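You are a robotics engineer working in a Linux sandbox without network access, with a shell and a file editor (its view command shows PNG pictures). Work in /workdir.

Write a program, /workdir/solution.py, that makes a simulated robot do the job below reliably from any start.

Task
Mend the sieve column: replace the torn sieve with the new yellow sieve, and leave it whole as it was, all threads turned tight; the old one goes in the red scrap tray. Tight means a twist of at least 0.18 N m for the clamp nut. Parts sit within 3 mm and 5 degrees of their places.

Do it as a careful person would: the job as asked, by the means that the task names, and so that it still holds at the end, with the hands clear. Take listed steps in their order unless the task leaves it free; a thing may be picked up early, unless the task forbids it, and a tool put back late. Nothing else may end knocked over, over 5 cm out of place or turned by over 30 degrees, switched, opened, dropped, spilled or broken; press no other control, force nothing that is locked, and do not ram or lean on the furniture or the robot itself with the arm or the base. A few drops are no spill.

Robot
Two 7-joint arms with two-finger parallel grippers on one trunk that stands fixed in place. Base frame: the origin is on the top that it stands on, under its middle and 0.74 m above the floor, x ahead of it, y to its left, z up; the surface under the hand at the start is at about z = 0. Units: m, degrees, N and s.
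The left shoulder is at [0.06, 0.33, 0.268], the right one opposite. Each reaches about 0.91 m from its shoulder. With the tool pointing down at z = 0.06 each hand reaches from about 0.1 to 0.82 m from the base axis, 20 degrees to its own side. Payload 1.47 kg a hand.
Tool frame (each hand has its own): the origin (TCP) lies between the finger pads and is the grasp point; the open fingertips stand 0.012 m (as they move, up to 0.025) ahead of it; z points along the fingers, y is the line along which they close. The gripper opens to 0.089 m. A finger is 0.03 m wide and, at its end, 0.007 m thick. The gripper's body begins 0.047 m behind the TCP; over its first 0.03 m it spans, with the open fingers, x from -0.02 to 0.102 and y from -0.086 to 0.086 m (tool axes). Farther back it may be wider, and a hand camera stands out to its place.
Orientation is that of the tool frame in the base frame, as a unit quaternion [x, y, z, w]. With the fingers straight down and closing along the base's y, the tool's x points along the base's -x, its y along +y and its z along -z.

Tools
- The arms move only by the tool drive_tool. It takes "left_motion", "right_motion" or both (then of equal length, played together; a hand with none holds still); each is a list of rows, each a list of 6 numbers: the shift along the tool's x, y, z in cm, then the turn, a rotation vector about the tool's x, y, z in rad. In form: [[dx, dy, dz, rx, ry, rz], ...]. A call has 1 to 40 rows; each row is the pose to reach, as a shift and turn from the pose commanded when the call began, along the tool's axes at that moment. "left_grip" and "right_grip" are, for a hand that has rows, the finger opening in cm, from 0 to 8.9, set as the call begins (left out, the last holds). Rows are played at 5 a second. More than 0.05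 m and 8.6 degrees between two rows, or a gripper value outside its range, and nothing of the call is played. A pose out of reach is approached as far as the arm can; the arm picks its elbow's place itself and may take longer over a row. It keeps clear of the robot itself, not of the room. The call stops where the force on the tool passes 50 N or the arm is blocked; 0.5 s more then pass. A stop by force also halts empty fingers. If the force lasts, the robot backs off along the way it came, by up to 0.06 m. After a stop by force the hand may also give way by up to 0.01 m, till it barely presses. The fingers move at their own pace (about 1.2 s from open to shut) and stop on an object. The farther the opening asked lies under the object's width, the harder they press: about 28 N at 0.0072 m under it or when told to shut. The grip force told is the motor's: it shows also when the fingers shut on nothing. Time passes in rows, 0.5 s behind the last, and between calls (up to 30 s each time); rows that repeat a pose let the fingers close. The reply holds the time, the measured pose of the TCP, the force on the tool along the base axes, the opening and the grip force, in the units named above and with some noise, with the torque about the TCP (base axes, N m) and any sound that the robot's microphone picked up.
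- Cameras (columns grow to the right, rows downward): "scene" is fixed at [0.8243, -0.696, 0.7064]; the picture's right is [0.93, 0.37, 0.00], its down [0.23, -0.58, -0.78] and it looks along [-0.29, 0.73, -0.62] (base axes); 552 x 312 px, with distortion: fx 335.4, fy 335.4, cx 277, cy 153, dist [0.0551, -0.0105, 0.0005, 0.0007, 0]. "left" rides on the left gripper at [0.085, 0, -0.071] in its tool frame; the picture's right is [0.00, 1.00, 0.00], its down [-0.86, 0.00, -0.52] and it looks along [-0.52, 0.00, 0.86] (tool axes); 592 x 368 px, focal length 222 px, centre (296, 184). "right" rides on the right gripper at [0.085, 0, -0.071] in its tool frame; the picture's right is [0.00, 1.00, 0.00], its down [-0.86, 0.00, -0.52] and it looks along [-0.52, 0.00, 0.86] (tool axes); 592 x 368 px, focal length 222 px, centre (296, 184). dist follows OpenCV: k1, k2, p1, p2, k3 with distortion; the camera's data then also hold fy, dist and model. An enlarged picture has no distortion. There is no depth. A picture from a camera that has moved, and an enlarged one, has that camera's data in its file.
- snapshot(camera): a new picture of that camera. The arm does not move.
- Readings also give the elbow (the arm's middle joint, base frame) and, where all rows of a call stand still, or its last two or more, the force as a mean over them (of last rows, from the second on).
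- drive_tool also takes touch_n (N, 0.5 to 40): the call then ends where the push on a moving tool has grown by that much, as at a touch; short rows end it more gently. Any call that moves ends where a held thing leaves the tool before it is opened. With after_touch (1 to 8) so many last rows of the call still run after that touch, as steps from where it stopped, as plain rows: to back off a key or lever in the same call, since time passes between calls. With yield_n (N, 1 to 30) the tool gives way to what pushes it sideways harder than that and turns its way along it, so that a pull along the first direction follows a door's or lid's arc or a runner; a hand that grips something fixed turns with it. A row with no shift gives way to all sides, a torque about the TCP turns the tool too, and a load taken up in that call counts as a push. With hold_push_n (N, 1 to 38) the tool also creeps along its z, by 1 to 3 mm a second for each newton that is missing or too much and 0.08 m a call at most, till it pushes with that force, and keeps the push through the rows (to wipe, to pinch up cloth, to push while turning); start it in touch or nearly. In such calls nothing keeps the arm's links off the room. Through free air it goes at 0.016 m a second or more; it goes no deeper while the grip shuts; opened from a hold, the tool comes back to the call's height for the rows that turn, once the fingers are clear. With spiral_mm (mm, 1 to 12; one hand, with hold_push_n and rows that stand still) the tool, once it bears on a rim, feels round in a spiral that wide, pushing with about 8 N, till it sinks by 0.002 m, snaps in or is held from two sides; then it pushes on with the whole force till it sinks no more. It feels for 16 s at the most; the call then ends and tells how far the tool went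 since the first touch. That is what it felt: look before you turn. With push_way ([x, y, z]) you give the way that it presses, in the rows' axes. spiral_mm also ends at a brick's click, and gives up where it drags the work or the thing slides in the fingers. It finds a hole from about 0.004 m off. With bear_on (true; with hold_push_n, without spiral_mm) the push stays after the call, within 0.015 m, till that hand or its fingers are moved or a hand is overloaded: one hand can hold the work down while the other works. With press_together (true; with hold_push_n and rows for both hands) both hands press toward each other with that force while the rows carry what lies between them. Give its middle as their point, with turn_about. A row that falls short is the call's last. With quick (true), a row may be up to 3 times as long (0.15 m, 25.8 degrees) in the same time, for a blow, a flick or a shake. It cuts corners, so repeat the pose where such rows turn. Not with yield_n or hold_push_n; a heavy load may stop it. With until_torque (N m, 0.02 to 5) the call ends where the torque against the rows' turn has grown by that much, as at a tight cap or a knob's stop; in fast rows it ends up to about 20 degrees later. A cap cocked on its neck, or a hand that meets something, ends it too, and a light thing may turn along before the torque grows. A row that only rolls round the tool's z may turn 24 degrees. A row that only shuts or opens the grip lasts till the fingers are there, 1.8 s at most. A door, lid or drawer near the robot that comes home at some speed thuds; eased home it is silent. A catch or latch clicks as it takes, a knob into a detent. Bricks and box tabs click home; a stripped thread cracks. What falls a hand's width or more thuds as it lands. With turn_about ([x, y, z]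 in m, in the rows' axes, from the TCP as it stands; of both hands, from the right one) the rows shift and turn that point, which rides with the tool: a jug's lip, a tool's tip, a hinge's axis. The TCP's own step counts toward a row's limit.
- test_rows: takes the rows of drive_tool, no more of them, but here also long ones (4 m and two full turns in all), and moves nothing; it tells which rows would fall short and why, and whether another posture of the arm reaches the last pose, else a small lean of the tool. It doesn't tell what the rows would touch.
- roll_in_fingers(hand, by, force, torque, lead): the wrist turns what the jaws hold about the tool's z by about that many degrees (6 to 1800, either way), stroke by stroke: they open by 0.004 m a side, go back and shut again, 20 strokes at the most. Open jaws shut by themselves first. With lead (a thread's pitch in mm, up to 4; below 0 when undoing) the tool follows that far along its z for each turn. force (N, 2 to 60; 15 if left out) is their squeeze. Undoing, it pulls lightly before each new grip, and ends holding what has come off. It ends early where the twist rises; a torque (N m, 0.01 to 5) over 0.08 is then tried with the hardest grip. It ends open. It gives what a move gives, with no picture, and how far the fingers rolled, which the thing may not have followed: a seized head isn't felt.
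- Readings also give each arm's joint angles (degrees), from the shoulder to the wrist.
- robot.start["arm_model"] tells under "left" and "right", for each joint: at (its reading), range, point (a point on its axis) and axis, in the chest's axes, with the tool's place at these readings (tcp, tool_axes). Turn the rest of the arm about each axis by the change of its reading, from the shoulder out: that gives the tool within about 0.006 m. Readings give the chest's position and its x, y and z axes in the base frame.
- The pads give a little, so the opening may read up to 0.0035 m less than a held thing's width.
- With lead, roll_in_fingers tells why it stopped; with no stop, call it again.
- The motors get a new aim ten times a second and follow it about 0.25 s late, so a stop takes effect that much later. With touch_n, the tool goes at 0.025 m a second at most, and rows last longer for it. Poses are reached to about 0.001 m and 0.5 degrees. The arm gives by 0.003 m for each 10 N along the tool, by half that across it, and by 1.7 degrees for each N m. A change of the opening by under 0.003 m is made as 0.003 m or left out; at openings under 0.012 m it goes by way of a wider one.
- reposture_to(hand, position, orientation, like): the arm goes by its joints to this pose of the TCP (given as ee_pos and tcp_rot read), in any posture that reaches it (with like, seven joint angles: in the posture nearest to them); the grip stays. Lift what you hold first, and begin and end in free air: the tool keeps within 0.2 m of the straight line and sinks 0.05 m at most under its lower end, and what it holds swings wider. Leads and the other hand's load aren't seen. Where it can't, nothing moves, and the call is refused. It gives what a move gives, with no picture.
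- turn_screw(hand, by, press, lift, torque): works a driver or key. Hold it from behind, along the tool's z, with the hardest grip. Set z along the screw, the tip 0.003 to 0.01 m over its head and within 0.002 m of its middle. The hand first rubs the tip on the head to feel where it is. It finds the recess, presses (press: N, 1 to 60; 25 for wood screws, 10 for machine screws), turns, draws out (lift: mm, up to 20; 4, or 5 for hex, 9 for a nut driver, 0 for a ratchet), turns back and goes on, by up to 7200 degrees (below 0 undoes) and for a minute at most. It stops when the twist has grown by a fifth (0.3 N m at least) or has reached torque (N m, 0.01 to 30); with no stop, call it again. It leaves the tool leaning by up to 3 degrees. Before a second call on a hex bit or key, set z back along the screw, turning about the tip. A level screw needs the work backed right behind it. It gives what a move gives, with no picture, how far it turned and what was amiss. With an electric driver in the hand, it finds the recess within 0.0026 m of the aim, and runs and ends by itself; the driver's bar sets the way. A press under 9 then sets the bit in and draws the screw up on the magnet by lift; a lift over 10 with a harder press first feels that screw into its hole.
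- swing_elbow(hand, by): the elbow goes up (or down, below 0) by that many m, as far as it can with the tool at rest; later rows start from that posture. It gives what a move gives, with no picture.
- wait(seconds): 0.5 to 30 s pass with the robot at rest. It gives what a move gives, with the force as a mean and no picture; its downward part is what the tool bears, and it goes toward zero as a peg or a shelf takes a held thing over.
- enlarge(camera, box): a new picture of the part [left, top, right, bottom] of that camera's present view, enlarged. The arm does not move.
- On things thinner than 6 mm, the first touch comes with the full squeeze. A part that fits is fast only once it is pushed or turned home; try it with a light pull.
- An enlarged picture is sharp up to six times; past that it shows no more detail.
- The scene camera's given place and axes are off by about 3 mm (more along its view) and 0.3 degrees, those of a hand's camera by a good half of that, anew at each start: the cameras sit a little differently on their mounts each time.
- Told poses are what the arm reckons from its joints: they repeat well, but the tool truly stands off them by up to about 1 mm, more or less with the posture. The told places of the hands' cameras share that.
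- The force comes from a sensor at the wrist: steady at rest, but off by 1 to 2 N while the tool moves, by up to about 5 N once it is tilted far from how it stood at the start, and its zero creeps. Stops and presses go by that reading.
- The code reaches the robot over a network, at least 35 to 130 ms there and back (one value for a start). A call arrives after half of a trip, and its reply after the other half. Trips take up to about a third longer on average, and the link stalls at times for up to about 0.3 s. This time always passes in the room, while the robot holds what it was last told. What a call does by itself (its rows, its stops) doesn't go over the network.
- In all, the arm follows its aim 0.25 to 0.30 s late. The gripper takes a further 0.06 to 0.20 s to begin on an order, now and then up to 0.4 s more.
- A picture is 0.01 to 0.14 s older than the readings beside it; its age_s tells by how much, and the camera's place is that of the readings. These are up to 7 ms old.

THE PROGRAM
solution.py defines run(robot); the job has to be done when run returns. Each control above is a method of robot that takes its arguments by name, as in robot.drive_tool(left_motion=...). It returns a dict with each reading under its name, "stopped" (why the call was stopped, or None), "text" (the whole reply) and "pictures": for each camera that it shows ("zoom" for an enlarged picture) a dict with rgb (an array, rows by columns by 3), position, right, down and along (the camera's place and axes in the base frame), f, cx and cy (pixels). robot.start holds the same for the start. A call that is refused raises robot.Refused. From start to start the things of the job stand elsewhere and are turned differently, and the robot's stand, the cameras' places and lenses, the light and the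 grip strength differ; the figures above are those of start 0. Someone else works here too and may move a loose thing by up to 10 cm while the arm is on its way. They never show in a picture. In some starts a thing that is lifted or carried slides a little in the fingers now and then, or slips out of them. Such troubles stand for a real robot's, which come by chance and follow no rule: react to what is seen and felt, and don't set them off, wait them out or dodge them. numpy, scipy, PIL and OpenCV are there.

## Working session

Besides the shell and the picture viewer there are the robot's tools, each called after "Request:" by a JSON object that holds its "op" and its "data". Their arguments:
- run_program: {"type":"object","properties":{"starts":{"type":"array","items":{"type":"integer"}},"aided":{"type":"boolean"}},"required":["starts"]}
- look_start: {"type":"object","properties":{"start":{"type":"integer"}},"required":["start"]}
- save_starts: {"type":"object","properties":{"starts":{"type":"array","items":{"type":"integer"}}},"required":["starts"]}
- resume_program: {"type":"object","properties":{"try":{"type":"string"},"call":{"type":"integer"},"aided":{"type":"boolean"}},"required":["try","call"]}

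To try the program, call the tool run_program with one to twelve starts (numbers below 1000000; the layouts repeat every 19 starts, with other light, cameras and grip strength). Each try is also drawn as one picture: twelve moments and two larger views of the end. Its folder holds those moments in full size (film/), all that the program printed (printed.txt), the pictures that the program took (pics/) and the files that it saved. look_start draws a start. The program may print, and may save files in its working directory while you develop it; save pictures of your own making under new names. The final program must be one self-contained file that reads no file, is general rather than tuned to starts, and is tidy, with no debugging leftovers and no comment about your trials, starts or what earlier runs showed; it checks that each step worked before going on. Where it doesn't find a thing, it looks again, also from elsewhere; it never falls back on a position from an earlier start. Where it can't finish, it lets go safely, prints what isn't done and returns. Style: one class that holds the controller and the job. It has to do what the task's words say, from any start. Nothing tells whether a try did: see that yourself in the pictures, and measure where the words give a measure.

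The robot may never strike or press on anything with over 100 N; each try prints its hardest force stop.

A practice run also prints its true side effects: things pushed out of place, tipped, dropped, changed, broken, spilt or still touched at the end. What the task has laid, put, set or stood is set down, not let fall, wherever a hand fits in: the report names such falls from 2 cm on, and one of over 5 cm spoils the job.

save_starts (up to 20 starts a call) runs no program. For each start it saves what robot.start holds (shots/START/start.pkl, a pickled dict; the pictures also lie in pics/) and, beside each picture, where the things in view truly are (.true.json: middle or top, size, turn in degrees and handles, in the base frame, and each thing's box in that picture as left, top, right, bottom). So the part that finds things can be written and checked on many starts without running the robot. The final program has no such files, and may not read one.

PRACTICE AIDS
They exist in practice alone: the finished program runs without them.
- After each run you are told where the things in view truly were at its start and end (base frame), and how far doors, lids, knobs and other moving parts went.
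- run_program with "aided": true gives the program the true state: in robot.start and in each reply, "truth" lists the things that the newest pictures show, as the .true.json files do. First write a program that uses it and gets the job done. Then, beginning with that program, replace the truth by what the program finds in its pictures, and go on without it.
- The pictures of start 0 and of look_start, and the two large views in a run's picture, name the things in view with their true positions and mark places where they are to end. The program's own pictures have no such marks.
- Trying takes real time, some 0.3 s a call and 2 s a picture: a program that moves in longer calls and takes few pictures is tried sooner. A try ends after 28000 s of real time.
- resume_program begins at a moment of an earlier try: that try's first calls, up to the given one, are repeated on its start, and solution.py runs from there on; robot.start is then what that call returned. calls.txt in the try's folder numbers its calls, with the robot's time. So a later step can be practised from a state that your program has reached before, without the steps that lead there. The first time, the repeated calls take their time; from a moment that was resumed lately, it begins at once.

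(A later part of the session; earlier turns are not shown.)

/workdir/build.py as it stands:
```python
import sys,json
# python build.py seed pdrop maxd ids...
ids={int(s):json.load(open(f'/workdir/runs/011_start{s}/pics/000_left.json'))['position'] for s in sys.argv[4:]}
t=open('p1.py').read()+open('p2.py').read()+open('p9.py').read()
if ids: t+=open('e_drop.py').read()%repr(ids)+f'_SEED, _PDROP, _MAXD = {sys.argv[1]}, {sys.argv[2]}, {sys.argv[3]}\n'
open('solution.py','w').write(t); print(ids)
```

```bash
cd /workdir && sed -n 1,560p p2.py
```

```text
# ---------------------------------------------------------------- the robot and the job

SIDES = {'right': -1, 'left': 1}
SHOULDERS = {hand: np.array([.06, side * .33, .268]) for hand, side in SIDES.items()}
REST = {hand: np.array([.33, side * .42, .34]) for hand, side in SIDES.items()}
WINDING = (30, 330)     # the tool's yaw against the arm's bearing, as far as the wrist turns
LEAN = (-35, 60)        # how far the tool may lean near the table, with its camera down or up
PITCH = .00125          # of the rods' thread
THREAD = .0084          # how far a nut rises till it is free
TORQUE = .45            # the twist that the nuts are tightened with
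LABEL = 29              # half the angle that a sieve's label spans
CELL = .004
TABLE = grid((.1, .8), (-.64, .64), CELL)


# Upright, a part is gripped `width` wide with the fingertips `tip` above its foot; on its way down it meets the
# clamp `entry` above its seat and comes to rest `rest` above it. Fallen, it lies at one of the tilts `lies`, is
# gripped `girth` wide at `waist` above its foot, and may be let go at the tilts `stages` on its way back up.
# Pictures tell its turn about those of its axes that `turns` marks, and its colour on the circles `paint`.
KINDS = {'nut': dict(shape=NUT, width=.0276, tip=.003, entry=.014, rest=.008,
                     lies=(0, 57, 90, 180), girth=.0276, waist=.0145, stages=(0, 57, 90, 105, 180),
                     turns=(1, 1, 0), paint=((.009, .011), (.009, .018))),
         'bar': dict(shape=BAR, width=.0238, tip=.002, entry=.024, rest=0,
                     lies=(0,), girth=.0238, waist=.005, stages=(0,),
                     turns=(0, 1, 1), paint=()),
         'cover': dict(shape=COVER, width=.026, tip=.0105, entry=.005, rest=0,
                       lies=(0, 141, 180), girth=.0596, waist=.0065, stages=(0, 25, 50, 135, 180),
                       turns=(1, 1, 0), paint=((.024, .005), (.008, .015))),
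         'sieve': dict(shape=SIEVE, width=.06, tip=.0085, entry=.006, rest=0,
                       lies=(0, 90, 180), girth=.06, waist=.018, stages=(0, 20, 40, 90, 105, 180),
                       turns=(1, 1, 0), paint=((.029, .01), (.029, .026)))}


def cells(points):
    """Where the points lie on a map of the table, as columns and rows."""
    return (points[..., 1::-1] - TABLE[0, 0, 1::-1]) / CELL


def depth_into(mask):
    """For each cell of a map, how far it lies inside the mask; below zero outside."""
    return (CELL * (ndimage.distance_transform_edt(mask) - ndimage.distance_transform_edt(~mask))).astype(np.float32)


def make_thing(name, shape, **more):
    return SimpleNamespace(name=name, shape=shape, skin=skin(shape), T=None, lost=True, **more)


def make_part(name, kind, seat, colour=None):
    """A loose part whose seat is given in the clamp's frame."""
    return make_thing(name, kind=kind, colour=colour, seat=pose(seat), seated=False, screwed=kind == 'nut',
                      label_known=False, fell=False, **KINDS[kind])


def heights(part, T=None):
    """The heights of the part's lowest and highest point."""
    z = apply(part.T if T is None else T, part.skin)[:, 2]
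    return z.min(), z.max()


def middle(part, T=None):
    return apply(part.T if T is None else T, part.skin[:, 2].max() / 2 * UP)


def lying(part, pitch, yaw):
    """The pose in which the part, tipped toward `yaw`, touches the ground with its middle over the origin."""
    T = pose(yaw=yaw) @ turned(ACROSS, pitch)
    return shifted(T, -middle(part, T) * (1, 1, 0) - heights(part, T)[0] * UP)


def attitudes(part, pitches, yaws):
    return [lying(part, pitch, yaw) for pitch in pitches for yaw in (yaws if pitch % 180 or part.kind == 'bar' else [0])]


class SieveJob:
    """Drives the robot, one hand at a time, and keeps track of where the things are.

    A step that doesn't go as it should raises RuntimeError; the hand then lets go, looks again and retries.
    """

    def __init__(self, robot):
        self.robot = robot
        self.reading = robot.start
        self.hand = 'left'
        self.aims = {hand: self.tool(hand) for hand in SHOULDERS}
        self.lenses = {hand: make_view(robot.start['pictures'][hand], hand, np.zeros(6), []) for hand in SHOULDERS}
        self.cameras = {hand: inverse(self.aims[hand]) @ lens.told for hand, lens in self.lenses.items()}
        self.mounts = {}
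        self.load = self.hold = None
        self.table = np.zeros(TABLE.shape[:2], bool)
        self.ground = self.table.copy()
        self.tall_distance = np.ones(self.table.shape, np.float32)
        self.edge_distance = self.tall_distance.copy()

        self.clamp = make_thing('clamp', BASE)
        self.tray = make_thing('scrap tray', TRAY)
        self.nuts = [make_part('clamp nut', 'nut', (x, 0, .169), 'dark') for x in (-ROD, ROD)]
        self.bar = make_part('clamp bar', 'bar', (0, 0, .159))
        self.cover = make_part('sieve cover', 'cover', (0, 0, .135), 'dark')
        self.red = make_part('red sieve', 'sieve', (0, 0, .11), 'red')
        self.torn = make_part('torn sieve', 'sieve', (0, 0, .086), 'yellow')
        self.new = make_part('yellow sieve', 'sieve', (0, 0, .086), 'yellow')
        self.parts = [self.new, self.torn, self.red, self.cover, self.bar] + self.nuts

    # ------------------------------------------------------------ readings and calls

    def call(self, control, **arguments):
        try:
            self.reading = getattr(self.robot, control)(**arguments)
        except self.robot.Refused as refusal:
            raise RuntimeError(f'{control} was refused: {refusal}')
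        if self.load:
            self.load.T = self.tool() @ self.hold
        return self.reading['stopped'] or ''

    def tool(self, hand=None):
        hand = hand or self.hand
        T = pose(self.reading[f'{hand}_ee_pos'])
        T[:3, :3] = Rotation.from_quat(self.reading[f'{hand}_tcp_rot']).as_matrix()
        return T

    def opening(self, hand=None):
        return self.reading[f'{hand or self.hand}_opening']

    def joints(self):
        return self.reading[f'{self.hand}_joint angles']

    @property
    def aim(self):
        """The pose that the working hand was last told."""
        return self.aims[self.hand]

    @aim.setter
    def aim(self, T):
        self.aims[self.hand] = T

    def things(self, *but):
        return [t for t in [self.clamp, self.tray] + self.parts if not t.lost and not any(t is b for b in but)]

    # ------------------------------------------------------------ reach and clearance

    def bearing(self, position, hand=None):
        return heading(position - SHOULDERS[hand or self.hand])

    def winding(self, T):
        return (tool_yaw(T) - self.bearing(T[:3, 3])) % 360

    def reach_left(self, T, hand=None):
        """How much farther the arm could stretch at this tool pose."""
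        arm = T[:3, 3] - .247 * T[:3, 2] - SHOULDERS[hand or self.hand]
        along = arm @ T[:3, 2]
        return .645 - np.hypot(along, norm(arm - along * T[:3, 2]) - .076)

    def reachable(self, T):
        return self.reach_left(T) > 0 and WINDING[0] <= self.winding(T) <= WINDING[1]

    def spare_reach(self, hand, *positions):
        return min(self.reach_left(pointing_down(p, 0), hand) for p in positions)

    def forearm(self, T):
        """Points round the wrist and the end of the forearm."""
        wrist = T[:3, 3] - .247 * T[:3, 2]
        way = SHOULDERS[self.hand] + .25 * UP - wrist
        return np.vstack([wrist + along * way / norm(way) + block((.045,) * 3, .045) for along in (.03, .12)])

    def clearance(self, poses, opening, but=None, hold=None, floor=-.001):
        """The least gap between the hand at these poses, with `but` held at `hold`, and the other things."""
        shape = gripper(opening)
        points = skin(shape, .009)
        if hold is not None:
            points = np.vstack([points, apply(hold, but.skin)])
        world = np.vstack([apply(T, points) for T in poses] + [self.forearm(T) for T in poses if tilt(T) < 160])
        if world[:, 2].min() < floor:
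            return -.1
        low = world[world[:, 2] < .28]
        gap = .006 + .2 * lookup(self.tall_distance, cells(low)).min(initial=1)
        for thing in self.things(but):
            local = apply(inverse(thing.T), world)
            near = local[((local > thing.skin.min(0) - .03) & (local < thing.skin.max(0) + .03)).all(1)]
            gap = min(gap, distance(thing.shape, near).min(initial=1))
            outer = apply(thing.T, thing.skin)
            seen = np.vstack([apply(inverse(T), outer) for T in poses])
            gap = min(gap, distance(shape, seen[(seen[:, 2] < .05) & (np.abs(seen[:, :2]) < .13).all(1)]).min(initial=1))
        return gap

    @staticmethod
    def cheapest(options, gap_of, least=.001):
        """Of (cost, option) pairs, the option that is best once a narrow gap is added to its cost."""
        best, best_cost = None, np.inf
        for cost, option in sorted(options, key=lambda pair: pair[0])[:400]:
            if cost >= best_cost:
                break
            gap = gap_of(option)
            cost += 60 * max(0, .012 - gap)
            if gap > least and cost < best_cost:
                best, best_cost = option, cost
        return best

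    # ------------------------------------------------------------ moving

    def line(self, start, goal, step=.04):
        """Tool poses from start to goal; the wrist takes the way round that it has room for."""
        windings = self.winding(start), self.winding(goal)
        turn = windings[1] - windings[0] + wrap(self.bearing(goal[:3, 3]) - self.bearing(start[:3, 3]))
        if abs(wrap(turn)) < 10:
            turn = wrap(turn)
        first, last = (np.r_[T[:3, 3], swing(-UP, T[:3, 2])] for T in (start, goal))
        angle = np.hypot(turn, np.degrees(norm(last[3:] - first[3:])))
        count = int(max(norm(last[:3] - first[:3]) / step, angle / 8)) + 1
        yaw = tool_yaw(start)
        return [pointing_down((first + share * (last - first))[:3], yaw + share * turn,
                              (first + share * (last - first))[3:]) for share in np.arange(1, count + 1) / count]

    def rows(self, path):
        rows, turn = [], np.zeros(3)
        for T in path:
            step = inverse(self.aim) @ T
            vector = Rotation.from_matrix(step[:3, :3]).as_rotvec()
            turn = vector * (1 - 2 * np.pi / norm(vector)) if norm(vector - turn) > np.pi else vector
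            rows.append(np.r_[100 * step[:3, 3], turn].round(6).tolist())
        return {f'{self.hand}_motion': rows}

    def drive(self, path, grip=None, **options):
        """Plays the poses. Returns whether a touch or a twist that was asked for ended the move."""
        if grip is not None:
            options[f'{self.hand}_grip'] = 100 * grip
        for first in range(0, len(path), 40):
            stretch = path[first:first + 40]
            stopped = self.call('drive_tool', **self.rows(stretch), **options)
            if not stopped:
                self.aim = stretch[-1]
            elif "row's line" in stopped:
                way = stretch[-1][:3, 3] - self.aim[:3, 3]
                self.aim = shifted(self.aim, way * (way @ (self.tool() - self.aim)[:3, 3]) / (way @ way + 1e-12))
                return True
            else:
                self.aim = self.tool()
                if 'torque grew' in stopped:
                    return True
                if 'left the tool' in stopped and self.load:
                    self.lose_load()
                raise RuntimeError(stopped)
            if self.load and self.opening() < .004:
                self.lose_load()
        return False

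    def glide(self, goal, step=.02, touch=None):
        """Moves straight; with `touch`, only till the push has grown by so much."""
        return self.drive(self.line(self.aim, goal, step), **({'touch_n': touch} if touch else {}))

    def roll(self, degrees, advance=0., grip=None, **options):
        """Sets the fingers, then turns about the tool's z and advances along it."""
        count = int(abs(degrees) / 23.9) + 1
        path = [self.aim @ pose(advance * share * UP, degrees * share) for share in np.arange(1, count + 1) / count]
        return self.drive([self.aim] * (5 if grip is not None else 0) + path, grip, **options)

    def set_fingers(self, opening):
        self.drive([self.aim] * 5, opening)

    def route(self, start, goal, opening, part=None, hold=None):
        """The corners of a way up, across and down, no higher than the things on it ask for."""
        def gap_of(corners):
            across = corners[:1] + self.line(*corners, .01)
            if min(self.reach_left(T) for T in across) < -.012:
                return -1
            return self.clearance(across, opening, part, hold, floor) - .004

        lowest, floor = min(start[2, 3], goal[2, 3]), .04 if norm((goal - start)[:2, 3]) > .06 else .009
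        least = min(.002, *(self.clearance([T], opening, part, hold, -1) for T in (start, goal))) - .006
        corners = self.cheapest([(height - lowest, [shifted(T, max(0, height - T[2, 3]) * UP) for T in (start, goal)])
                                 for height in np.arange(lowest, max(lowest + .01, .38), .02)], gap_of, least)
        if corners is None:
            raise RuntimeError('there is no clear way for the hand')
        return [start] + corners + [goal]

    def along(self, corners, step):
        return [T for a, b in zip(corners, corners[1:]) if np.abs(a - b).max() > 1e-6 for T in self.line(a, b, step)]

    def raise_elbow(self):
        """Left alone, the elbow drifts to one side till the shoulder meets its stop."""
        if abs(self.joints()[2]) > 25:
            self.call('swing_elbow', hand=self.hand, by=.2)
        if abs(self.joints()[2]) > 30 and tilt(self.aim) > 175 \
                and self.clearance([self.aim], self.opening(), self.load, self.hold, .012) > .012:
            like = np.array(self.joints()) * (0, 1, 0, 1, 0, 1, 1)
            like[0] = -SIDES[self.hand] * self.bearing(self.aim[:3, 3])
            self.call('reposture_to', hand=self.hand, position=self.aim[:3, 3].tolist(), like=like.tolist(),
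                      orientation=Rotation.from_matrix(self.aim[:3, :3]).as_quat().tolist())

    def travel(self, goal, opening=None):
        self.raise_elbow()
        corners = self.route(self.aim, goal, max(self.opening(), opening or 0), self.load, self.hold)
        self.drive(self.along(corners, .025 if self.load else .04) + [goal], opening)
        for _ in range(2):
            if norm((self.tool() - goal)[:3, 3]) < .0018 and angle_between(self.tool(), goal) < .7:
                return
            self.aim = self.tool()
            self.drive(self.line(self.aim, goal) + [goal])
        if norm((self.tool() - goal)[:3, 3]) > .006:
            raise RuntimeError('the hand fell short of its goal')

    def withdraw(self):
        side = SIDES[self.hand]
        if norm(self.aim[:3, 3] - REST[self.hand]) > .01:
            winding = np.clip(self.winding(self.aim), 180 - side * 60 - 80, 180 - side * 60 + 80)
            self.travel(pointing_down(REST[self.hand], self.bearing(REST[self.hand]) + winding))

    def use(self, hand):
        if hand != self.hand:
            self.withdraw()
            self.hand = hand

    # ------------------------------------------------------------ looking

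    def view_of(self, picture, camera):
        hands = [(gripper(self.opening(hand))[:7 if hand == camera else None], self.tool(hand)) for hand in SHOULDERS]
        return make_view(picture, camera, self.mounts.get(camera, np.zeros(6)), hands)

    def snapshot(self, camera=None):
        camera = camera or self.hand
        return self.view_of(self.robot.snapshot(camera=camera)['pictures'][camera], camera)

    def close_ups(self, points, radius):
        """Enlarged pictures by the working hand of those of the points that it has in view."""
        lens, views = self.lenses[self.hand], []
        for local in apply(inverse(self.tool() @ self.cameras[self.hand]), points):
            centre = to_pixels(lens, local)
            if local[2] < .02 or (centre < 0).any() or (centre > lens.size).any():
                continue
            half = np.clip(radius * lens.f[0] * norm(local) / local[2] ** 2, 31, lens.size[1] / 2) * lens.size / lens.size[1]
            centre = centre.clip(half, lens.size - half)
            box_ = np.r_[centre - half, centre + half].round().astype(int).tolist()
            views.append(self.view_of(self.robot.enlarge(camera=self.hand, box=box_)['pictures']['zoom'], self.hand))
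        return views

    def past(self, views, *seen):
        """The views, knowing that all things but these may stand in the way."""
        others = [(thing.shape, thing.T) for thing in self.things(*seen)]
        return [SimpleNamespace(**{**vars(view), 'blockers': view.blockers + others, 'open': None}) for view in views]

    def pictures_of(self, part):
        if part.kind == 'bar':
            return [self.snapshot()] + self.close_ups(apply(part.T, [(-ROD, 0, .01), (ROD, 0, .01)]), .022)
        low, high = part.skin.min(0), part.skin.max(0)
        return self.close_ups(apply(part.T, [(low + high) / 2]), .012 + high[0])

    def pictures_of_clamp(self):
        return [self.snapshot()] + self.close_ups(apply(self.clamp.T, [(-ROD, 0, .175), (ROD, 0, .175)]), .022)

    def hover_over(self, point, yaws=None, back=0., above=.04, opening=None):
        """Brings the hand over a point, or `back` short of it, clear of everything and with the point in sight."""
        yaws = tool_yaw(self.aim) + np.arange(0, 360, 15) if yaws is None else yaws
        others = [thing for thing in self.things() if distance(thing.shape, apply(inverse(thing.T), [point]))[0] > .007]
        options = []
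        for yaw, rise, short in product(yaws, (0, .02, .05, .09, .14, .2), (0, .045, .09)):
            T = pointing_down(point + (above + rise) * UP - short * pose(yaw=yaw)[:3, 0], yaw)
            if self.reachable(T):
                options.append((abs(self.winding(T) - self.winding(self.aim)) / 500 + 4 * abs(short - back)
                                + T[2, 3] + abs(T[2, 3] - self.aim[2, 3]) / 2, T))

        def gap_of(T):
            sight = np.array([point, (T @ self.cameras[self.hand])[:3, 3]])
            blind = any(hidden(thing.shape, local[:1], local[1], .006)[0]
                        for thing in others for local in [apply(inverse(thing.T), sight)])
            return min(self.clearance([T], max(self.opening(), opening or 0)), .002 if blind else 1)

        goal = self.cheapest(options, gap_of)
        if goal is None:
            raise RuntimeError('the camera finds no place to look from')
        self.travel(goal, opening)

    # ------------------------------------------------------------ finding the things

    def place_clamp(self, T):
        for part in self.parts:
            if part.seated:
                part.T = T @ inverse(self.clamp.T) @ part.T
        self.clamp.T, self.clamp.lost = T, False

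    def assembly(self):
        """The clamp with what sits on it: as one shape, and as a list of things."""
        seated = [part for part in self.parts if part.seated]
        shapes = [moved(part.shape, (inverse(self.clamp.T) @ part.T)[:3, 3]) for part in seated]
        return sum(shapes, BASE), [self.clamp] + seated

    @staticmethod
    def best_turn(views, shape, position, yaws, radius):
        """The pose near a position at which the pictures' edges bear the shape out best."""
        shifts = grid((-radius, radius + 1e-6), (-radius, radius + 1e-6), .004).reshape(-1, 3)
        support = np.array([sum(edge_support(view, shape, pose(position, yaw), shifts, .004) for view in views)
                            for yaw in yaws])
        yaw, shift = np.unravel_index(support.argmax(), support.shape)
        return pose(position + shifts[shift], yaws[yaw])

    @staticmethod
    def likeliest(chance, least):
        return TABLE.reshape(-1, 3)[chance.argmax()] if chance.max() > least else None

    def find_clamp(self, views):
        place = self.likeliest(sum(column_chance(view, TABLE) for view in views), .3)
        if place is None:
            return False
        shape, members = self.assembly()
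        views = self.past(views, *members)
        T = self.best_turn(views, shape, place, heading(self.clamp.T[:3, 0]) + np.arange(-90, 90, 4), .012)
        T, quality, _ = fit([v for v in views if v.camera != 'scene'], shape, T, [.01, .01, 0, 0, 0, .1], .006)
        if quality > .35:
            self.place_clamp(T)
        return quality > .35

    def find_tray(self, views):
        views = self.past(views, self.tray)
        place = self.likeliest(sum(patch_chance(view, 'red', TABLE, .055, .11, .02) for view in views), .6)
        if place is None:
            return False
        T = self.best_turn(views, TRAY, place, np.arange(0, 90, 5), .024)
        self.tray.T, self.tray.lost = fit(views, TRAY, T, [.01, .01, 0, 0, 0, .1], .006)[0], False
        return True

    def find_new_sieve(self, views):
        place = self.likeliest(sum(patch_chance(view, 'yellow', TABLE, .027, .05, .025)
                                   * (lookup(open_pixels(view), project(view, TABLE + .02 * UP)) > .5)
                                   for view in self.past(views, self.new)), .4)
        if place is not None:
            self.new.T, self.new.lost = pose(place + .004 * UP), False
        return place is not None

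    def map_ground(self, views):
        """Marks the bare table round the clamp, all level ground, and what stands between that and the robot."""
        def near(thing, gap):
            return (distance(thing.shape, apply(inverse(thing.T), TABLE.reshape(-1, 3) + .008 * UP)) < gap
                    ).reshape(self.table.shape)

        for view in self.past(views):
            patches = ndimage.label(plain_ground(view, TABLE))[0]
            for known, seeds in ((self.table, near(self.clamp, .04)), (self.ground, near(self.new, .05))):
                votes = np.bincount(patches[seeds | known], minlength=patches.max() + 1)
                known |= (patches > 0) & (votes[patches] > 60)
        self.ground |= self.table | (norm(TABLE - self.tray.T[:3, 3], axis=-1) < .07)
        for thing in self.things():
            self.ground |= near(thing, .03)
        before_ground = np.logical_or.accumulate(self.ground[::-1])[::-1]
        tall = ndimage.binary_opening(before_ground & ~self.ground, iterations=7)
        self.tall_distance, self.edge_distance = depth_into(~tall), depth_into(before_ground)

    def survey(self):
        """Finds the column, the tray and the new sieve, and maps the table."""
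        self.clamp.T = pose(yaw=90)
        for part in self.parts[1:]:
            part.T, part.seated, part.label_known = self.clamp.T @ part.seat, True, True
        views = [self.view_of(picture, camera) for camera, picture in self.robot.start['pictures'].items()]
        for self.hand, side in SIDES.items():
            self.roll(side * self.joints()[6] / 2)
        for stations in ([(.47, .24, 40), (.5, .16, 200)], [(.55, .1, 100), (.45, .4, 280)]):
            for self.hand, side in SIDES.items():
                for x, y, winding in stations:
                    position = np.array([x, side * y, .32])
                    self.travel(pointing_down(position, self.bearing(position) + side * winding), .06)
                    views.append(self.snapshot())
                self.withdraw()
            views.append(self.snapshot('scene'))
            if self.find_clamp(views):
                for part in self.parts[1:]:
                    part.lost = False
                if self.find_tray(views) and self.find_new_sieve(views):
                    self.map_ground([view for view in views if view.camera != 'scene'])
                    return
        raise RuntimeError('the column, the tray or the new sieve is not to be seen')

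    def calibrate(self):
        """Looks at the clamp from both sides, which tells how the hand's camera really sits."""
        for _ in range(2):
            shape, members = self.assembly()
            top = self.clamp.T[:3, 3] + .2 * UP
            sides = [heading(self.clamp.T[:3, 0]) + side for side in (90, -90)]
            ahead = abs(wrap(sides[0] - self.bearing(top), 180))
            sides = [yaw + max(0, WINDING[0] + 5 - ahead) * np.sign(wrap(sides[0] - self.bearing(top), 180)) for yaw in sides]
            views = []
            for yaw in sorted(sides, key=lambda yaw: abs((yaw - self.bearing(top)) % 360 - self.winding(self.aim))):
                self.hover_over(top, [yaw])
                views += self.pictures_of_clamp()
            views = self.past(views, *members)
            T, quality, mount = fit(views, shape, self.clamp.T, [.01, .01, 0, 0, 0, .05], .008, np.zeros(6))
            if quality > .55:
                if not self.mounts:
                    T = self.facing_front(views, T)
                self.mounts[self.hand] = mount
                self.place_clamp(T)
                return
            self.find_clamp([self.snapshot(), self.snapshot('scene')])
        raise RuntimeError('the clamp is not where it seemed to be')

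    @staticmethod
    def facing_front(views, T):
        """The clamp's pose turned so that the sieves' labels face its -y."""
        votes = sum(label_votes(view, T @ pose(z * UP)) for view in views for z in (.038, .062, .11))
        return T if votes[250:290].sum() >= votes[70:110].sum() else T @ pose(yaw=180)

    def measure_clamp(self):
        for _ in range(2):
            views = self.pictures_of_clamp()
            T, quality, _ = fit(self.past(views, self.clamp), BASE, self.clamp.T, [.004, .004, 0, 0, 0, .03])
            if quality > .5:
                self.place_clamp(T)
                return
            if not self.find_clamp([views[0], self.snapshot('scene')]):
                break
        raise RuntimeError('the clamp is not where it was')

    def measure(self, part):
        """Fits the part's pose to new pictures. Returns whether it is there."""
        def fitted(T):
            return fit(views, part.shape, T, np.r_[.01, .01, .004, .05 * np.array(part.turns)], .006, pivot=T)[:2]

        views = self.past(self.pictures_of(part), part)
        T, quality = fitted(part.T)
        for by in circle(.008, 0, 6) if quality < .7 else []:
            other = fitted(shifted(part.T, by))
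            T, quality = other if other[1] > quality + .03 else (T, quality)
        if quality > .5:
            self.settle(part, T, quality, views)
        return quality > .5

    def settle(self, part, T, quality, views):
        """Takes the pose as the part's, or the level one if that fits about as well."""
        if tilt(T) < 12:
            level, as_good, _ = fit(views, part.shape, levelled(T), [.002, .002, .002, 0, 0, .1 * part.turns[2]], .0025)
            T = level if as_good > quality - .07 or tilt(T) < 2 else T
        part.T, part.lost = T, False
        self.judge_seat(part)

    def judge_seat(self, part):
        local = inverse(self.clamp.T @ part.seat) @ part.T
        part.seated = bool(norm(local[:2, 3]) < .003 and -.002 < local[2, 3] < part.rest + .0025 and tilt(local) < 4
                           and (part.kind != 'bar' or abs(wrap(heading(local[:3, 0]), 180)) < 2))

    def measure_hold(self):
        """Fits how the load sits in the fingers to new pictures. Returns whether it was seen."""
        part = self.load
        views = self.past(self.pictures_of(part), part)
        T, quality, _ = fit(views, part.shape, part.T, [.003, .0005, .004, .005, .005, .005], .005, pivot=self.tool())
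        for sunk, pitch in product((0, .006, .012, .018), (0, -12, 12, -24, 24)) if quality < .7 else [(0, 0)]:
            other = fit(views, part.shape, self.tool() @ pose(sunk * UP) @ turned(ACROSS, pitch) @ self.hold,
                        [.004, .0005, .005, .02, .15, .02], .005, pivot=self.tool())[:2]
            T, quality = other if other[1] > quality + .05 else (T, quality)
        if quality > .45:
            part.T, self.hold = T, inverse(self.tool()) @ T
        return quality > .45

    def read_label(self, part):
        """Looks round the sieve for its label, and turns the sieve's pose so that the label faces -y."""
        votes = np.zeros(360)
        window = np.clip((LABEL + 1.5 - np.abs(wrap(np.arange(360) - np.arange(360)[:, None]))) / 3, 0, 1)
        top = part.T[:3, 3] + .03 * UP
        facing = heading(part.T[:3, 1]) if part.label_known else tool_yaw(self.aim)
        for _ in range(5):
            self.hover_over(top, self.nearest_yaw(top, facing) + np.array([0, -10, 10]), .045)
            if not self.measure(part):
                raise RuntimeError(f'the {part.name} has moved')
```

```bash
cd /workdir && sed -n 560,1118p p2.py
```

```text
                raise RuntimeError(f'the {part.name} has moved')
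            votes += label_votes(self.past(self.pictures_of(part), part)[0], part.T)
            label = (window @ votes).argmax()
            if (window @ votes)[label] > LABEL:
                break
            unseen = (window @ (votes == 0)).argmax()
            facing = heading(part.T[:3, 0]) + 180 + (label if (window @ votes)[label] > 5 else unseen)
        if (window @ votes)[label] > 5:
            part.T = part.T @ pose(yaw=label + 90)
        part.label_known = True

    def nearest_yaw(self, position, yaw):
        """The yaw nearest to this one that the wrist can take there."""
        bearing = self.bearing(position)
        return bearing + np.clip((yaw - bearing) % 360, WINDING[0] + 1, WINDING[1] - 1)

    def locate(self, part):
        """Looks at the part where it should be. Returns whether it is there."""
        top = middle(part) * (1, 1, 0) + heights(part)[1] * UP
        if norm((self.aim[:3, 3] - top)[:2]) > .015 or not .02 < self.aim[2, 3] - top[2] < .14 \
                or self.opening() < part.width + .01:
            self.hover_over(top, opening=part.width + .018)
        if top[2] > .08:
            self.measure_clamp()
        if not self.measure(part):
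            self.lose(part)
        return not part.lost

    # ------------------------------------------------------------ searching for what is lost

    @staticmethod
    def likely_poses(part, views, turns, spots, blur):
        """For each of the part's attitudes and each cluster of spots under it, the best pose with its support."""
        results = []
        clusters = np.unique((spots - spots.min(0)) // .08, axis=0, return_inverse=True)[1].ravel()
        for cluster in range(clusters.max() + 1):
            centre = spots[clusters == cluster].mean(0)
            shifts = spots[clusters == cluster] - centre
            near = [view for view in views if (np.abs(project(view, centre) / view.size - .5) < .55).all()]
            for T in (shifted(turn, centre) for turn in turns if near):
                support = [edge_support(view, part.shape, T, shifts, blur) * painted(view, part, T, shifts) for view in near]
                support = np.sort(support, 0)[-2:].sum(0) / 2
                results.append((support.max(), shifted(T, shifts[support.argmax()])))
        return sorted(results, key=lambda result: -result[0])

    def try_pose(self, part, views, start):
        """The part's pose as fitted from this start, and how well the views bear it out."""
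        T, quality, _ = fit(views, part.shape, start, np.r_[[.006] * 3, .2 * np.array(part.turns)], .005, pivot=start)
        taken = any(norm(middle(other) - middle(part, T)) < .012 for other in self.parts if not other.lost)
        if taken or heights(part, T)[0] < -.005:
            return start, 0.
        return T, quality * np.mean([painted(view, part, T) for view in views])

    def suspects(self, part, views):
        """Poses on the ground and on the column at which the views show something like the part, the best first."""
        def nearness(T):
            return 1 / (1 + norm((middle(part, T) - middle(part))[:2]))

        ground = ndimage.binary_dilation(self.ground, iterations=8) & (self.tall_distance > -.02) & (self.edge_distance > 0)
        top = max([heights(other)[1] for other in self.parts if other.seated and other.kind != 'nut'] + [.092])
        aloft = apply(self.clamp.T, block((.08 if part.kind == 'nut' else .03, .03, .03), .006) + top * UP)
        turns = attitudes(part, part.lies, range(0, 180, 5) if part.kind == 'bar' else range(0, 360, 60))
        masked = [unexplained(view, self.things()) for view in views]
        results = [result for spots in (TABLE[::2, ::2][ground[::2, ::2]] + .003 * UP, aloft)
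                   for result in self.likely_poses(part, masked, turns, spots, .005) if result[0] > .08]
        starts = [self.clamp.T @ part.seat]
        for _, T in sorted(results, key=lambda result: -result[0] * nearness(result[1])):
            if len(starts) < 60 and sum(norm(middle(part, T) - middle(part, other)) < .03 for other in starts) < 4:
                starts.append(T)
        views = self.past([view for view in views if view.camera != 'scene'])
        results = [self.try_pose(part, views, T) for T in starts]
        return [T for T, quality in sorted(results, key=lambda result: -result[1] * nearness(result[0])) if quality > .25]

    def recognise(self, part, views, guess):
        """The pose near the guess that fits the part to the views best, and how well."""
        if part.kind == 'bar':
            turns = attitudes(part, range(-18, 19, 6), heading(guess[:3, 0]) + np.arange(-6, 7, 3))
        else:
            turns = attitudes(part, range(15, 180, 15), range(0, 360, 30)) + attitudes(part, part.lies, range(15, 360, 30))
        spots = block((.016, .016, .012), .004) + middle(part, guess) * (1, 1, 0) + heights(part, guess)[0] * UP
        starts = [T for _, T in self.likely_poses(part, views, turns, spots[spots[:, 2] > -.005], .003)]
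        starts = [guess] + starts[4:8] + sum(([T for T in starts if round(tilt(T) / 45) == band][:4] for band in range(5)), [])
        views = self.past(views)
        return max((self.try_pose(part, views, T) for T in starts), key=lambda result: result[1])

    def confirm(self, part, guess):
        """Looks closely from two sides at a suspect. Returns whether it is the part."""
        self.use(self.best_hand(middle(part, guess) + .09 * UP))
        views, yaws = [], None
        for least in (.33, .52 if part.kind == 'bar' else .6):
            self.hover_over(middle(part, guess), yaws, above=.08, opening=.075)
            views += self.close_ups([middle(part, guess)], .03 + part.skin[:, 0].max())
            guess, quality = self.recognise(part, views, guess)
            if quality < least:
                return False
            yaws = tool_yaw(self.aim) + np.arange(90, 271, 15)
        self.settle(part, guess, quality, self.past(views))
        return True

    def search(self, part):
        """Looks for a lost part from above: round where it was last seen, then all over the table."""
        self.call('wait', seconds=2)
        last, seen = middle(part), []
        stations = [np.array([x, y, 0]) for x, y in ((.55, 0), (.45, -.2), (.45, .2), (.55, -.42), (.55, .42))]
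        for station in [last] + sorted(stations, key=lambda station: norm(station - last)):
            station = np.r_[np.clip(station[:2], (.42, -.5), (.58, .5)), .23]
            self.use(self.best_hand(station + .04 * UP))
            views = [self.snapshot('scene')]
            for winding in (60, 180, 300)[::1 if self.winding(self.aim) < 180 else -1]:
                self.hover_over(station, [self.bearing(station) + winding], opening=.075)
                views.append(self.snapshot())
            suspects = [T for T in self.suspects(part, views) if sum(norm(middle(part, T) - place) < .025 for place in seen) < 2
                        and max(self.spare_reach(hand, middle(part, T) + .03 * UP) for hand in SIDES) > 0]
            for _ in range(3):
                if suspects:
                    seen.append(middle(part, suspects[0]))
                    if self.confirm(part, suspects[0]):
                        self.map_ground(views[1:])
                        return
                    suspects = [T for T in suspects if norm(middle(part, T) - seen[-1]) > .025]
        raise LookupError(f'the {part.name} is not to be found')

    # ------------------------------------------------------------ planning

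    def grasps(self, part):
        """Tool poses that hold an upright part."""
        yaws = (0, 180) if part.kind == 'bar' else heading(self.clamp.T[:3, 0]) - heading(part.T[:3, 0]) + np.arange(0, 360, 15)
        return [part.T @ pointing_down((part.tip + fingertip(part.width)) * UP, yaw) for yaw in yaws]

    @staticmethod
    def before(grasp):
        """Where the hand comes from; a leaning hand comes from farther off, to get under overhangs."""
        return grasp @ pose((-.045 if tilt(grasp) > 170 else -.07) * UP)

    def gap_on_way(self, part, grasp, opening):
        """The least gap for the hand on its way down to the grasp."""
        before = self.before(grasp)
        poses = [grasp, (grasp + before) / 2] + [shifted(before, rise * UP) for rise in np.arange(0, .21 - before[2, 3], .03)]
        return self.clearance(poses[:3 if tilt(grasp) > 170 else None] + [before], opening, part)

    def free_spots(self, part, near, hands, count=4, apart=.03):
        """Poses for the part on the bare table, in reach of these hands, the best first."""
        bare = self.table.copy()
        for thing in self.things(part):
            corners = cv2.convexHull(cells(apply(thing.T, thing.skin)).astype(np.int32))
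            bare &= cv2.fillConvexPoly(np.ones(bare.shape, np.uint8), corners, 0) > 0
        room = depth_into(bare)
        places = TABLE[::3, ::3][room[::3, ::3] > .02]
        places = places[[min(self.spare_reach(hand, p + .12 * UP) for hand in hands) > .02 for p in places]]
        costs = norm((places - near)[:, :2], axis=1) + 2 * (.1 - lookup(self.tall_distance, cells(places))).clip(0) \
            + (.12 - lookup(self.edge_distance, cells(places))).clip(0)
        radius, spots = part.skin[:, 1].max(), []
        for yaw in range(0, 180, 15) if part.kind == 'bar' else [0]:
            spine = apply(pose(yaw=yaw), np.outer(np.linspace(-1, 1, 9), (part.skin[:, 0].max() - radius, 0, 0)))
            gaps = lookup(room, cells(places[:, None] + spine)).min(1) - radius
            spots += [(cost + 5 * max(0, .04 - gap), pose(place, yaw))
                      for cost, place, gap in zip(costs, places, gaps) if gap > .008]
        chosen = []
        for _, T in sorted(spots, key=lambda pair: pair[0]):
            if all(norm((T - other)[:3, 3]) > apart for other in chosen):
                chosen.append(T)
            if len(chosen) == count:
                break
        return chosen

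    def spins(self, part, T):
        """The poses at T that do equally well for the part."""
        return [T @ pose(yaw=yaw) for yaw in range(0, 360, 180 if part.kind == 'bar' else 15)]

    def plan(self, part, goals):
        """Chooses a grasp and one of the goals, the earlier the better, so that the hand has room at both."""
        options, gaps = [], {}
        for grasp in self.grasps(part) if tilt(part.T) < 20 else []:
            if not self.reachable(grasp):
                continue
            for rank, goal in goals:
                there = goal @ inverse(part.T) @ grasp
                if self.reachable(there):
                    turns = abs(self.winding(grasp) - self.winding(self.aim)) + 2 * abs(self.winding(there) - self.winding(grasp))
                    options.append((.05 * rank + turns / 1500, (grasp, there, goal)))

        def gap_at(T):
            key = T.round(4).tobytes()
            if key not in gaps:
                gaps[key] = self.gap_on_way(part, T, part.width + .018)
            return gaps[key]

        choice = self.cheapest(options, lambda option: min(gap_at(option[0]), gap_at(option[1])), 0)
        return choice and (choice[0], choice[2])

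    def ways_to_turn(self, part, stages):
        """Grasps across a part that lies anyhow, each with an attitude to let it go in, the best first."""
        starts = self.spins(part, part.T)
        if part.kind != 'bar':
            flat = part.T @ pose(yaw=heading(-part.T[2, :2]))
            starts = [T for T in self.spins(part, flat)[::2] if abs(T[2, 1]) < .2]
        tip, floor, ways = fingertip(part.girth), min(heights(part)[0], .01), []
        bites = np.array(list(product(np.arange(-.012, .0121, .002), [0], np.arange(.003, .0111, .002))))
        corners = bites[:, None] + [(-.015, 0, 0), (.015, 0, 0)]
        for start, (penalty, pitch), sign in product(starts, stages, (1, -1)):
            now = np.degrees(np.arctan2(-start[2, 0], start[2, 2]))
            end = lying(part, sign * pitch, 0)
            for lean in range(LEAN[0], LEAN[1] + 1, 5):
                later = lean + wrap(sign * pitch - now)
                if not LEAN[0] <= later <= LEAN[1] or (sign < 0 and pitch % 180 == 0):
                    continue
                tips = pose(part.waist * UP) @ turned(ACROSS, 180 + lean - now)
                below = (.0015 - apply(end @ tips, corners)[..., 2].min(1)).clip(0)
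                costs = 40 * (below - np.minimum(bites[:, 2], .015 - np.abs(bites[:, 0]))) - 2 * bites[:, 2]
                costs[(apply(start @ tips, corners)[..., 2].min(1) < floor + .0012) | (below > .005)] = np.inf
                if costs.min() < np.inf:
                    hold = tips @ pose(bites[costs.argmin()] - tip * UP)
                    strain = sum(max(a / LEAN[0], a / LEAN[1]) ** 2 for a in (lean, later)) / 8
                    ways.append((penalty + costs.min() + strain + abs(self.winding(start @ hold) - 180) / 2000,
                                 start, start @ hold, shifted(end, below[costs.argmin()] * UP)))
        return [way[1:] for way in sorted(ways, key=lambda way: way[0])]

    def plan_turn(self, part, spots, stages):
        """Chooses how to take a part that lies anyhow, and where to let it go; the robot checks the whole way."""
        def gap_at(T):
            return self.clearance([shifted(T, rise * UP) for rise in (0, .03, .06, .1, .14)], part.girth + .018, part)

        for start, grasp, end in self.ways_to_turn(part, stages):
            if not self.reachable(grasp) or self.gap_on_way(part, grasp, part.girth + .018) < .001:
                continue
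            hold = inverse(grasp) @ start
            goals = [(rank, pose(spot[:3, 3], yaw + heading(spot[:3, 0])) @ end) for rank, spot in enumerate(spots)
                     for yaw in range(0, 360, 180 if part.kind == 'bar' else 30)]
            options = [(.04 * rank + abs(self.winding(T @ inverse(hold)) - self.winding(grasp)) / 500, T)
                       for rank, T in goals if self.reachable(T @ inverse(hold))]
            for _ in range(3):
                goal = self.cheapest(options, lambda T: gap_at(T @ inverse(hold)), .004)
                if goal is None:
                    break
                if self.can_follow(grasp, goal @ inverse(hold), part, hold):
                    part.T = start
                    return grasp, goal
                options = [(cost, T) for cost, T in options if angle_between(T, goal) > 40]
        raise RuntimeError(f'the hand has no room to take the {part.name}')

    def can_follow(self, grasp, there, part, hold):
        """Whether the arm can go to the grasp and carry the part on from it."""
        try:
            before = self.before(grasp)
            path = self.along(self.route(self.aim, before, part.girth + .018) + [grasp]
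                              + self.route(before, shifted(there, .025 * UP), part.girth, part, hold) + [there], .04)
            rows = self.rows(path[::-(len(path) // 40 + 1)][::-1])
            return 'every row is in reach' in self.robot.test_rows(**rows)['text']
        except (RuntimeError, self.robot.Refused):
            return False

    # ------------------------------------------------------------ handling

    def lose(self, part):
        part.lost, part.seated, part.label_known = True, False, False

    def lose_load(self):
        part, self.load, self.hold = self.load, None, None
        self.lose(part)
        part.fell = True
        raise RuntimeError(f'the {part.name} slipped out of the fingers')

    def take(self, part, grasp, width):
        """Grips the part, after a last look from close by, and lifts it clear of its place."""
        self.travel(self.before(grasp), width + .018)
        hold = inverse(grasp) @ part.T
        if not self.measure(part):
            raise RuntimeError(f'the {part.name} has moved')
        grasp = part.T @ inverse(hold)
        self.glide(self.before(grasp))
        if self.glide(grasp, .005, touch=5):
            if (inverse(self.tool()) @ grasp)[2, 3] > .002:
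                self.glide(self.before(grasp))
                raise RuntimeError(f'the fingers met something at the {part.name}')
            self.glide(shifted(self.tool(), .0015 * UP))
        self.set_fingers(0)
        if abs(self.opening() - width) > .005:
            raise RuntimeError(f'the fingers did not close on the {part.name}')
        hold = inverse(self.tool()) @ part.T
        hold[1, 3] = (inverse(grasp) @ part.T)[1, 3]
        foot = heights(part)[0]
        rise = max(.012, part.seat[2, 3] + part.entry + .006 - foot if foot > .06 else 0)
        self.load, self.hold = part, hold
        if self.glide(shifted(self.aim, rise * UP), .002, touch=5):
            self.glide(grasp, .002, touch=10)
            self.load = self.hold = None
            part.screwed = part.kind == 'nut'
            raise RuntimeError(f'the {part.name} does not come free')
        part.seated = part.screwed = False
        if tilt(grasp) < 170:
            self.glide(shifted(self.before(grasp), rise * UP), .005, touch=8)
        self.measure_hold()

    def carry(self, goal, above):
        """Brings the load over its goal. Returns whether it is seen in the fingers there."""
        self.travel(shifted(goal @ inverse(self.hold), above * UP))
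        return self.measure_hold()

    def lower(self, goal, touch):
        """Lowers the load toward the goal till it touches. Returns how high above the goal it then is."""
        self.glide(shifted(goal @ inverse(self.hold), -.004 * UP), .0015, touch)
        return self.load.T[2, 3] - goal[2, 3]

    def release(self):
        part, self.load, self.hold = self.load, None, None
        self.set_fingers(self.opening() + .018)
        self.glide(shifted(self.aim, .045 * UP))
        self.judge_seat(part)
        part.fell = False

    def set_down(self, goal):
        seen = self.carry(goal, .025)
        self.glide(shifted(goal @ inverse(self.hold), (.012 if seen else .025) * UP))
        if self.lower(goal, 3) > .0125 and seen:
            self.glide(shifted(self.aim, .02 * UP))
            self.table &= norm(TABLE - goal[:3, 3] * (1, 1, 0), axis=-1) > .04
            raise RuntimeError(f'something is in the way of the {self.load.name}')
        self.release()

    def insert(self, goal):
        """Sets the load into its seat; where it catches on the edge, it tries a little to each side."""
        part = self.load
        seat = inverse(self.clamp.T) @ shifted(goal, part.rest * UP)
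        entry = part.entry - part.rest
        aside = self.clamp.T[:3, 1] * (.03 if part.kind == 'bar' else 0)
        seen = self.carry(shifted(self.clamp.T @ seat, aside), entry + .015)
        self.measure_clamp()
        for nudge in [(0, 0, 0)] + list(circle(.0015, 0, 4)):
            goal = shifted(self.clamp.T @ seat, nudge)
            tool = goal @ inverse(self.hold)
            if not seen or self.clearance([tool, shifted(tool, .02 * UP)], self.opening(), part) < -.001:
                raise RuntimeError(f'the {part.name} sits too far askew in the fingers')
            self.glide(shifted(tool, max((self.aim - tool)[2, 3], entry + .005) * UP))
            self.glide(shifted(tool, (entry + .003) * UP))
            if self.lower(goal, 3) < .002 or self.lower(goal, 4) < .002:
                self.release()
                return
            self.glide(shifted(tool, (entry + .008) * UP), .004)
            seen = self.measure_hold()
        raise RuntimeError(f'the {part.name} does not go home')

    def let_go(self):
        """Leaves the hand empty and raised; what it holds is set down on a free spot."""
        for _ in range(3):
            try:
                if self.load:
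                    self.set_aside()
                elif self.aim[2, 3] < .25:
                    self.set_fingers(min(.089, max(.044, self.opening() + .012 * (self.opening() < .07))))
                    self.glide(shifted(self.aim, .05 * UP), .005, touch=10)
                return
            except RuntimeError:
                pass

    def set_aside(self):
        """Sets the load down on a free spot, in the resting attitude nearest to the one that it has."""
        part = self.load
        axis = part.T[:3, 2] * (1, 1, 0) + 1e-9 * AHEAD
        pitch = min(part.lies, key=lambda pitch: abs(pitch - tilt(part.T)))
        T = levelled(part.T, np.sin(np.radians(pitch)) * axis / norm(axis) + np.cos(np.radians(pitch)) * UP)
        T = pose(yaw=-heading(T[:3, 0])) @ shifted(T, -middle(part, T) * (1, 1, 0) - heights(part, T)[0] * UP)
        goals = [goal @ T for spot in self.free_spots(part, part.T[:3, 3], [self.hand]) for goal in self.spins(part, spot)]
        options = [(norm((T - part.T)[:3, 3]) + abs(self.winding(T @ inverse(self.hold)) - self.winding(self.aim)) / 1000, T)
                   for T in goals if self.reachable(T @ inverse(self.hold))]
        goal = self.cheapest(options, lambda T: self.clearance([T @ inverse(self.hold)], self.opening() + .018, part), -1)
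        if goal is None:
            raise RuntimeError(f'there is no room for the {part.name}')
        self.set_down(goal)

    # ------------------------------------------------------------ the nuts

    def rise_of(self, nut):
        return nut.T[2, 3] - nut.seat[2, 3]

    def nut_grasp(self, nut, yaw):
        height = self.rise_of(nut) + nut.tip + fingertip(nut.width)
        return pointing_down(apply(self.clamp.T @ nut.seat, height * UP), yaw)

    def come_round(self, nut, winding):
        """Brings the open fingers round the nut on its rod, with the wrist wound so far."""
        yaw = self.bearing(nut.T[:3, 3]) + winding
        self.travel(shifted(self.nut_grasp(nut, yaw), .035 * UP), .044)
        self.measure_clamp()
        self.glide(shifted(self.nut_grasp(nut, yaw), .03 * UP))
        if self.glide(self.nut_grasp(nut, yaw), .005, touch=5):
            raise RuntimeError('the fingers met something at the clamp nut')

    def leave_nut(self):
        self.set_fingers(.044)
        self.glide(pointing_down(self.aim[:3, 3] + .04 * UP, tool_yaw(self.aim)))

    def spin(self, nut, turns):
        """Turns the nut stroke by stroke, down the rod till it meets the bar or (below 0) up."""
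        stroke = np.sign(turns) * (WINDING[1] - WINDING[0] - 4)
        self.come_round(nut, 180 + stroke / 2)
        for done in range(int(np.ceil(turns * 360 / stroke))):
            if done:
                self.roll(-stroke, grip=.042)
                if done % 3 == 0:
                    self.measure_clamp()
                self.glide(self.nut_grasp(nut, tool_yaw(self.aim)))
            home = self.roll(stroke, PITCH * stroke / 360, 0, **({'until_torque': .1} if turns > 0 else {}))
            if abs(self.opening() - nut.width) > .005:
                raise RuntimeError('the fingers did not close on the clamp nut')
            if home:
                break
            rise = np.clip(self.rise_of(nut) - PITCH * stroke / 360, 0, THREAD)
            nut.T = shifted(nut.T, (rise - self.rise_of(nut)) * UP)
        self.leave_nut()

    def unscrew(self, nut):
        self.spin(nut, -max(.8, (THREAD - self.rise_of(nut)) / PITCH + .3))
        nut.screwed = False

    def tighten(self, nut):
        """Runs the nut down its rod and tries it with the full torque."""
        nut.screwed = True
        if self.rise_of(nut) > .0012:
            self.spin(nut, min(3.2, self.rise_of(nut) / PITCH + 1))
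            return False
        self.come_round(nut, 270)
        for _ in range(4):
            self.call('roll_in_fingers', hand=self.hand, by=180, force=30, torque=TORQUE, lead=1000 * PITCH)
            self.aim = self.tool()
            tight = 'rose to the torque' in self.reading['text']
            if tight:
                break
        self.leave_nut()
        return tight and self.measure(nut) and nut.seated and self.rise_of(nut) < .0012

    # ------------------------------------------------------------ the job

    def best_hand(self, *positions):
        """The hand that reaches all these positions best; the working hand is preferred."""
        return max(SIDES, key=lambda hand: min(self.spare_reach(hand, *positions), .045) + .015 * (hand == self.hand))

    def attend(self, part, goal=None):
        """Brings the best hand over the part and looks at it. Returns whether that hand reaches the goal, too."""
        for _ in range(3):
            if part.lost:
                self.search(part)
            here = part.T[:3, 3] * (1, 1, 0) + max(part.T[2, 3] + .09, .13) * UP
            both = [here] if goal is None else [here, goal + .09 * UP]
            reaches = self.spare_reach(self.best_hand(*both), *both) > 0
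            self.use(self.best_hand(*both) if reaches else self.best_hand(here))
            if self.hand not in self.mounts and max(position[2] for position in both) > .17 \
                    and self.spare_reach(self.hand, self.clamp.T[:3, 3] + .24 * UP) > .002:
                self.calibrate()
            if self.locate(part):
                return reaches
        raise RuntimeError(f'the {part.name} does not stay where it is seen')

    def turn(self, part, spots, stages):
        """Takes a part that lies anyhow and sets it down at the best of the (penalty, tilt) stages."""
        grasp, goal = self.plan_turn(part, spots, stages)
        part.label_known = False
        self.take(part, grasp, part.girth)
        self.set_down(goal)
        if tilt(goal) > 1:
            self.lose(part)
            self.confirm(part, part.T)

    def move(self, part, goals, put):
        """Takes the part to one of the (rank, pose) goals; if it lies badly, it is first set right."""
        choice = self.plan(part, goals)
        if choice:
            self.take(part, choice[0], part.width)
            put(choice[1])
        else:
            now = tilt(part.T)
            self.turn(part, self.free_spots(part, middle(part), [self.hand], 12, .05),
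                      [(pitch / 150 + (pitch > 55) + 2 * (pitch > now - 10), pitch) for pitch in part.stages if pitch < now + 20])

    def park(self, part, near=None, hands=None):
        spots = self.free_spots(part, part.T[:3, 3] if near is None else near, hands or [self.hand])
        self.move(part, [(rank, T) for rank, spot in enumerate(spots) for T in self.spins(part, spot)], self.set_down)

    def take_off(self, part):
        """One step toward having the part off the clamp. Each such step returns whether its work is done."""
        self.attend(part)
        if not part.seated and heights(part)[1] < .075:
            return True
        if part.seated and part.screwed:
            self.unscrew(part)
        else:
            self.park(part)
        return False

    def scrap(self, part):
        reaches = self.attend(part, self.tray.T[:3, 3] + .03 * UP)
        if reaches:
            self.find_tray([self.snapshot(), self.snapshot('scene')])
        floor = shifted(self.tray.T, .004 * UP)
        if np.abs(apply(inverse(floor), middle(part))[:2]).max() < .052 and heights(part)[0] < .008 \
                and min(abs(tilt(part.T) - pitch) for pitch in part.lies) < 8 and not part.fell:
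            return True
        if not reaches:
            self.park(part, floor[:3, 3], SIDES)
        elif tilt(part.T) < 20:
            self.move(part, [(0, T) for T in self.spins(part, floor)], self.set_down)
        else:
            self.turn(part, [floor], [(.3 * (pitch == 90), pitch) for pitch in part.lies])
        return False

    def put_on(self, part):
        reaches = self.attend(part, (self.clamp.T @ part.seat)[:3, 3])
        if part.kind == 'sieve' and tilt(part.T) < 20 and (part.seated or not part.label_known):
            self.read_label(part)
        seat = self.clamp.T @ part.seat
        if part.seated and (part.kind != 'sieve' or abs(heading((inverse(seat) @ part.T)[:3, 0])) < 4):
            return True
        if reaches:
            self.move(part, [(0, T) for T in ([seat] if part.kind == 'sieve' else self.spins(part, seat))], self.insert)
        else:
            self.park(part, seat[:3, 3], SIDES)
        return False

    def screw_on(self, nut):
        if nut.seated:
            self.attend(nut)
            return nut.seated and self.tighten(nut)
        self.put_on(nut)
        return False

    def persist(self, step, part):
        trouble, setbacks = 'it took too many tries', 0
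        for _ in range(30):
            try:
                if step(part):
                    return
            except RuntimeError as setback:
                trouble, setbacks = setback, setbacks + 1
                self.let_go()
                if setbacks > 12 or self.load:
                    break
        raise RuntimeError(trouble)

    def run(self):
        steps = [('take off', self.take_off, part) for part in self.nuts + [self.bar, self.cover, self.red]] \
            + [('scrap', self.scrap, self.torn)] \
            + [('put on', self.put_on, part) for part in (self.new, self.red, self.cover, self.bar)] \
            + [('screw on', self.screw_on, nut) for nut in self.nuts] \
            + [('check on', self.scrap, self.torn)]
        try:
            self.survey()
            while steps:
                self.persist(*steps[0][1:])
                steps.pop(0)
        except (RuntimeError, LookupError) as trouble:
            print(f'Stopped: {trouble}. Not done: ' + ', '.join(f'{verb} the {part.name}' for verb, _, part in steps))
        self.let_go()
        try:
            self.withdraw()
        except RuntimeError as trouble:
            print(f'The hand is not back at rest: {trouble}')


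def run(robot):
    SieveJob(robot).run()
```

```bash
cd /workdir && nproc && python build.py 0 0 0 && (timeout 550 python mock.py 1 1 .5 > m1.txt 2>&1 & timeout 550 python mock.py 2 2 .5 > m2.txt 2>&1 & wait); tail -5 m1.txt m2.txt
```

```text
2
{}tail: option used in invalid context -- 5
```

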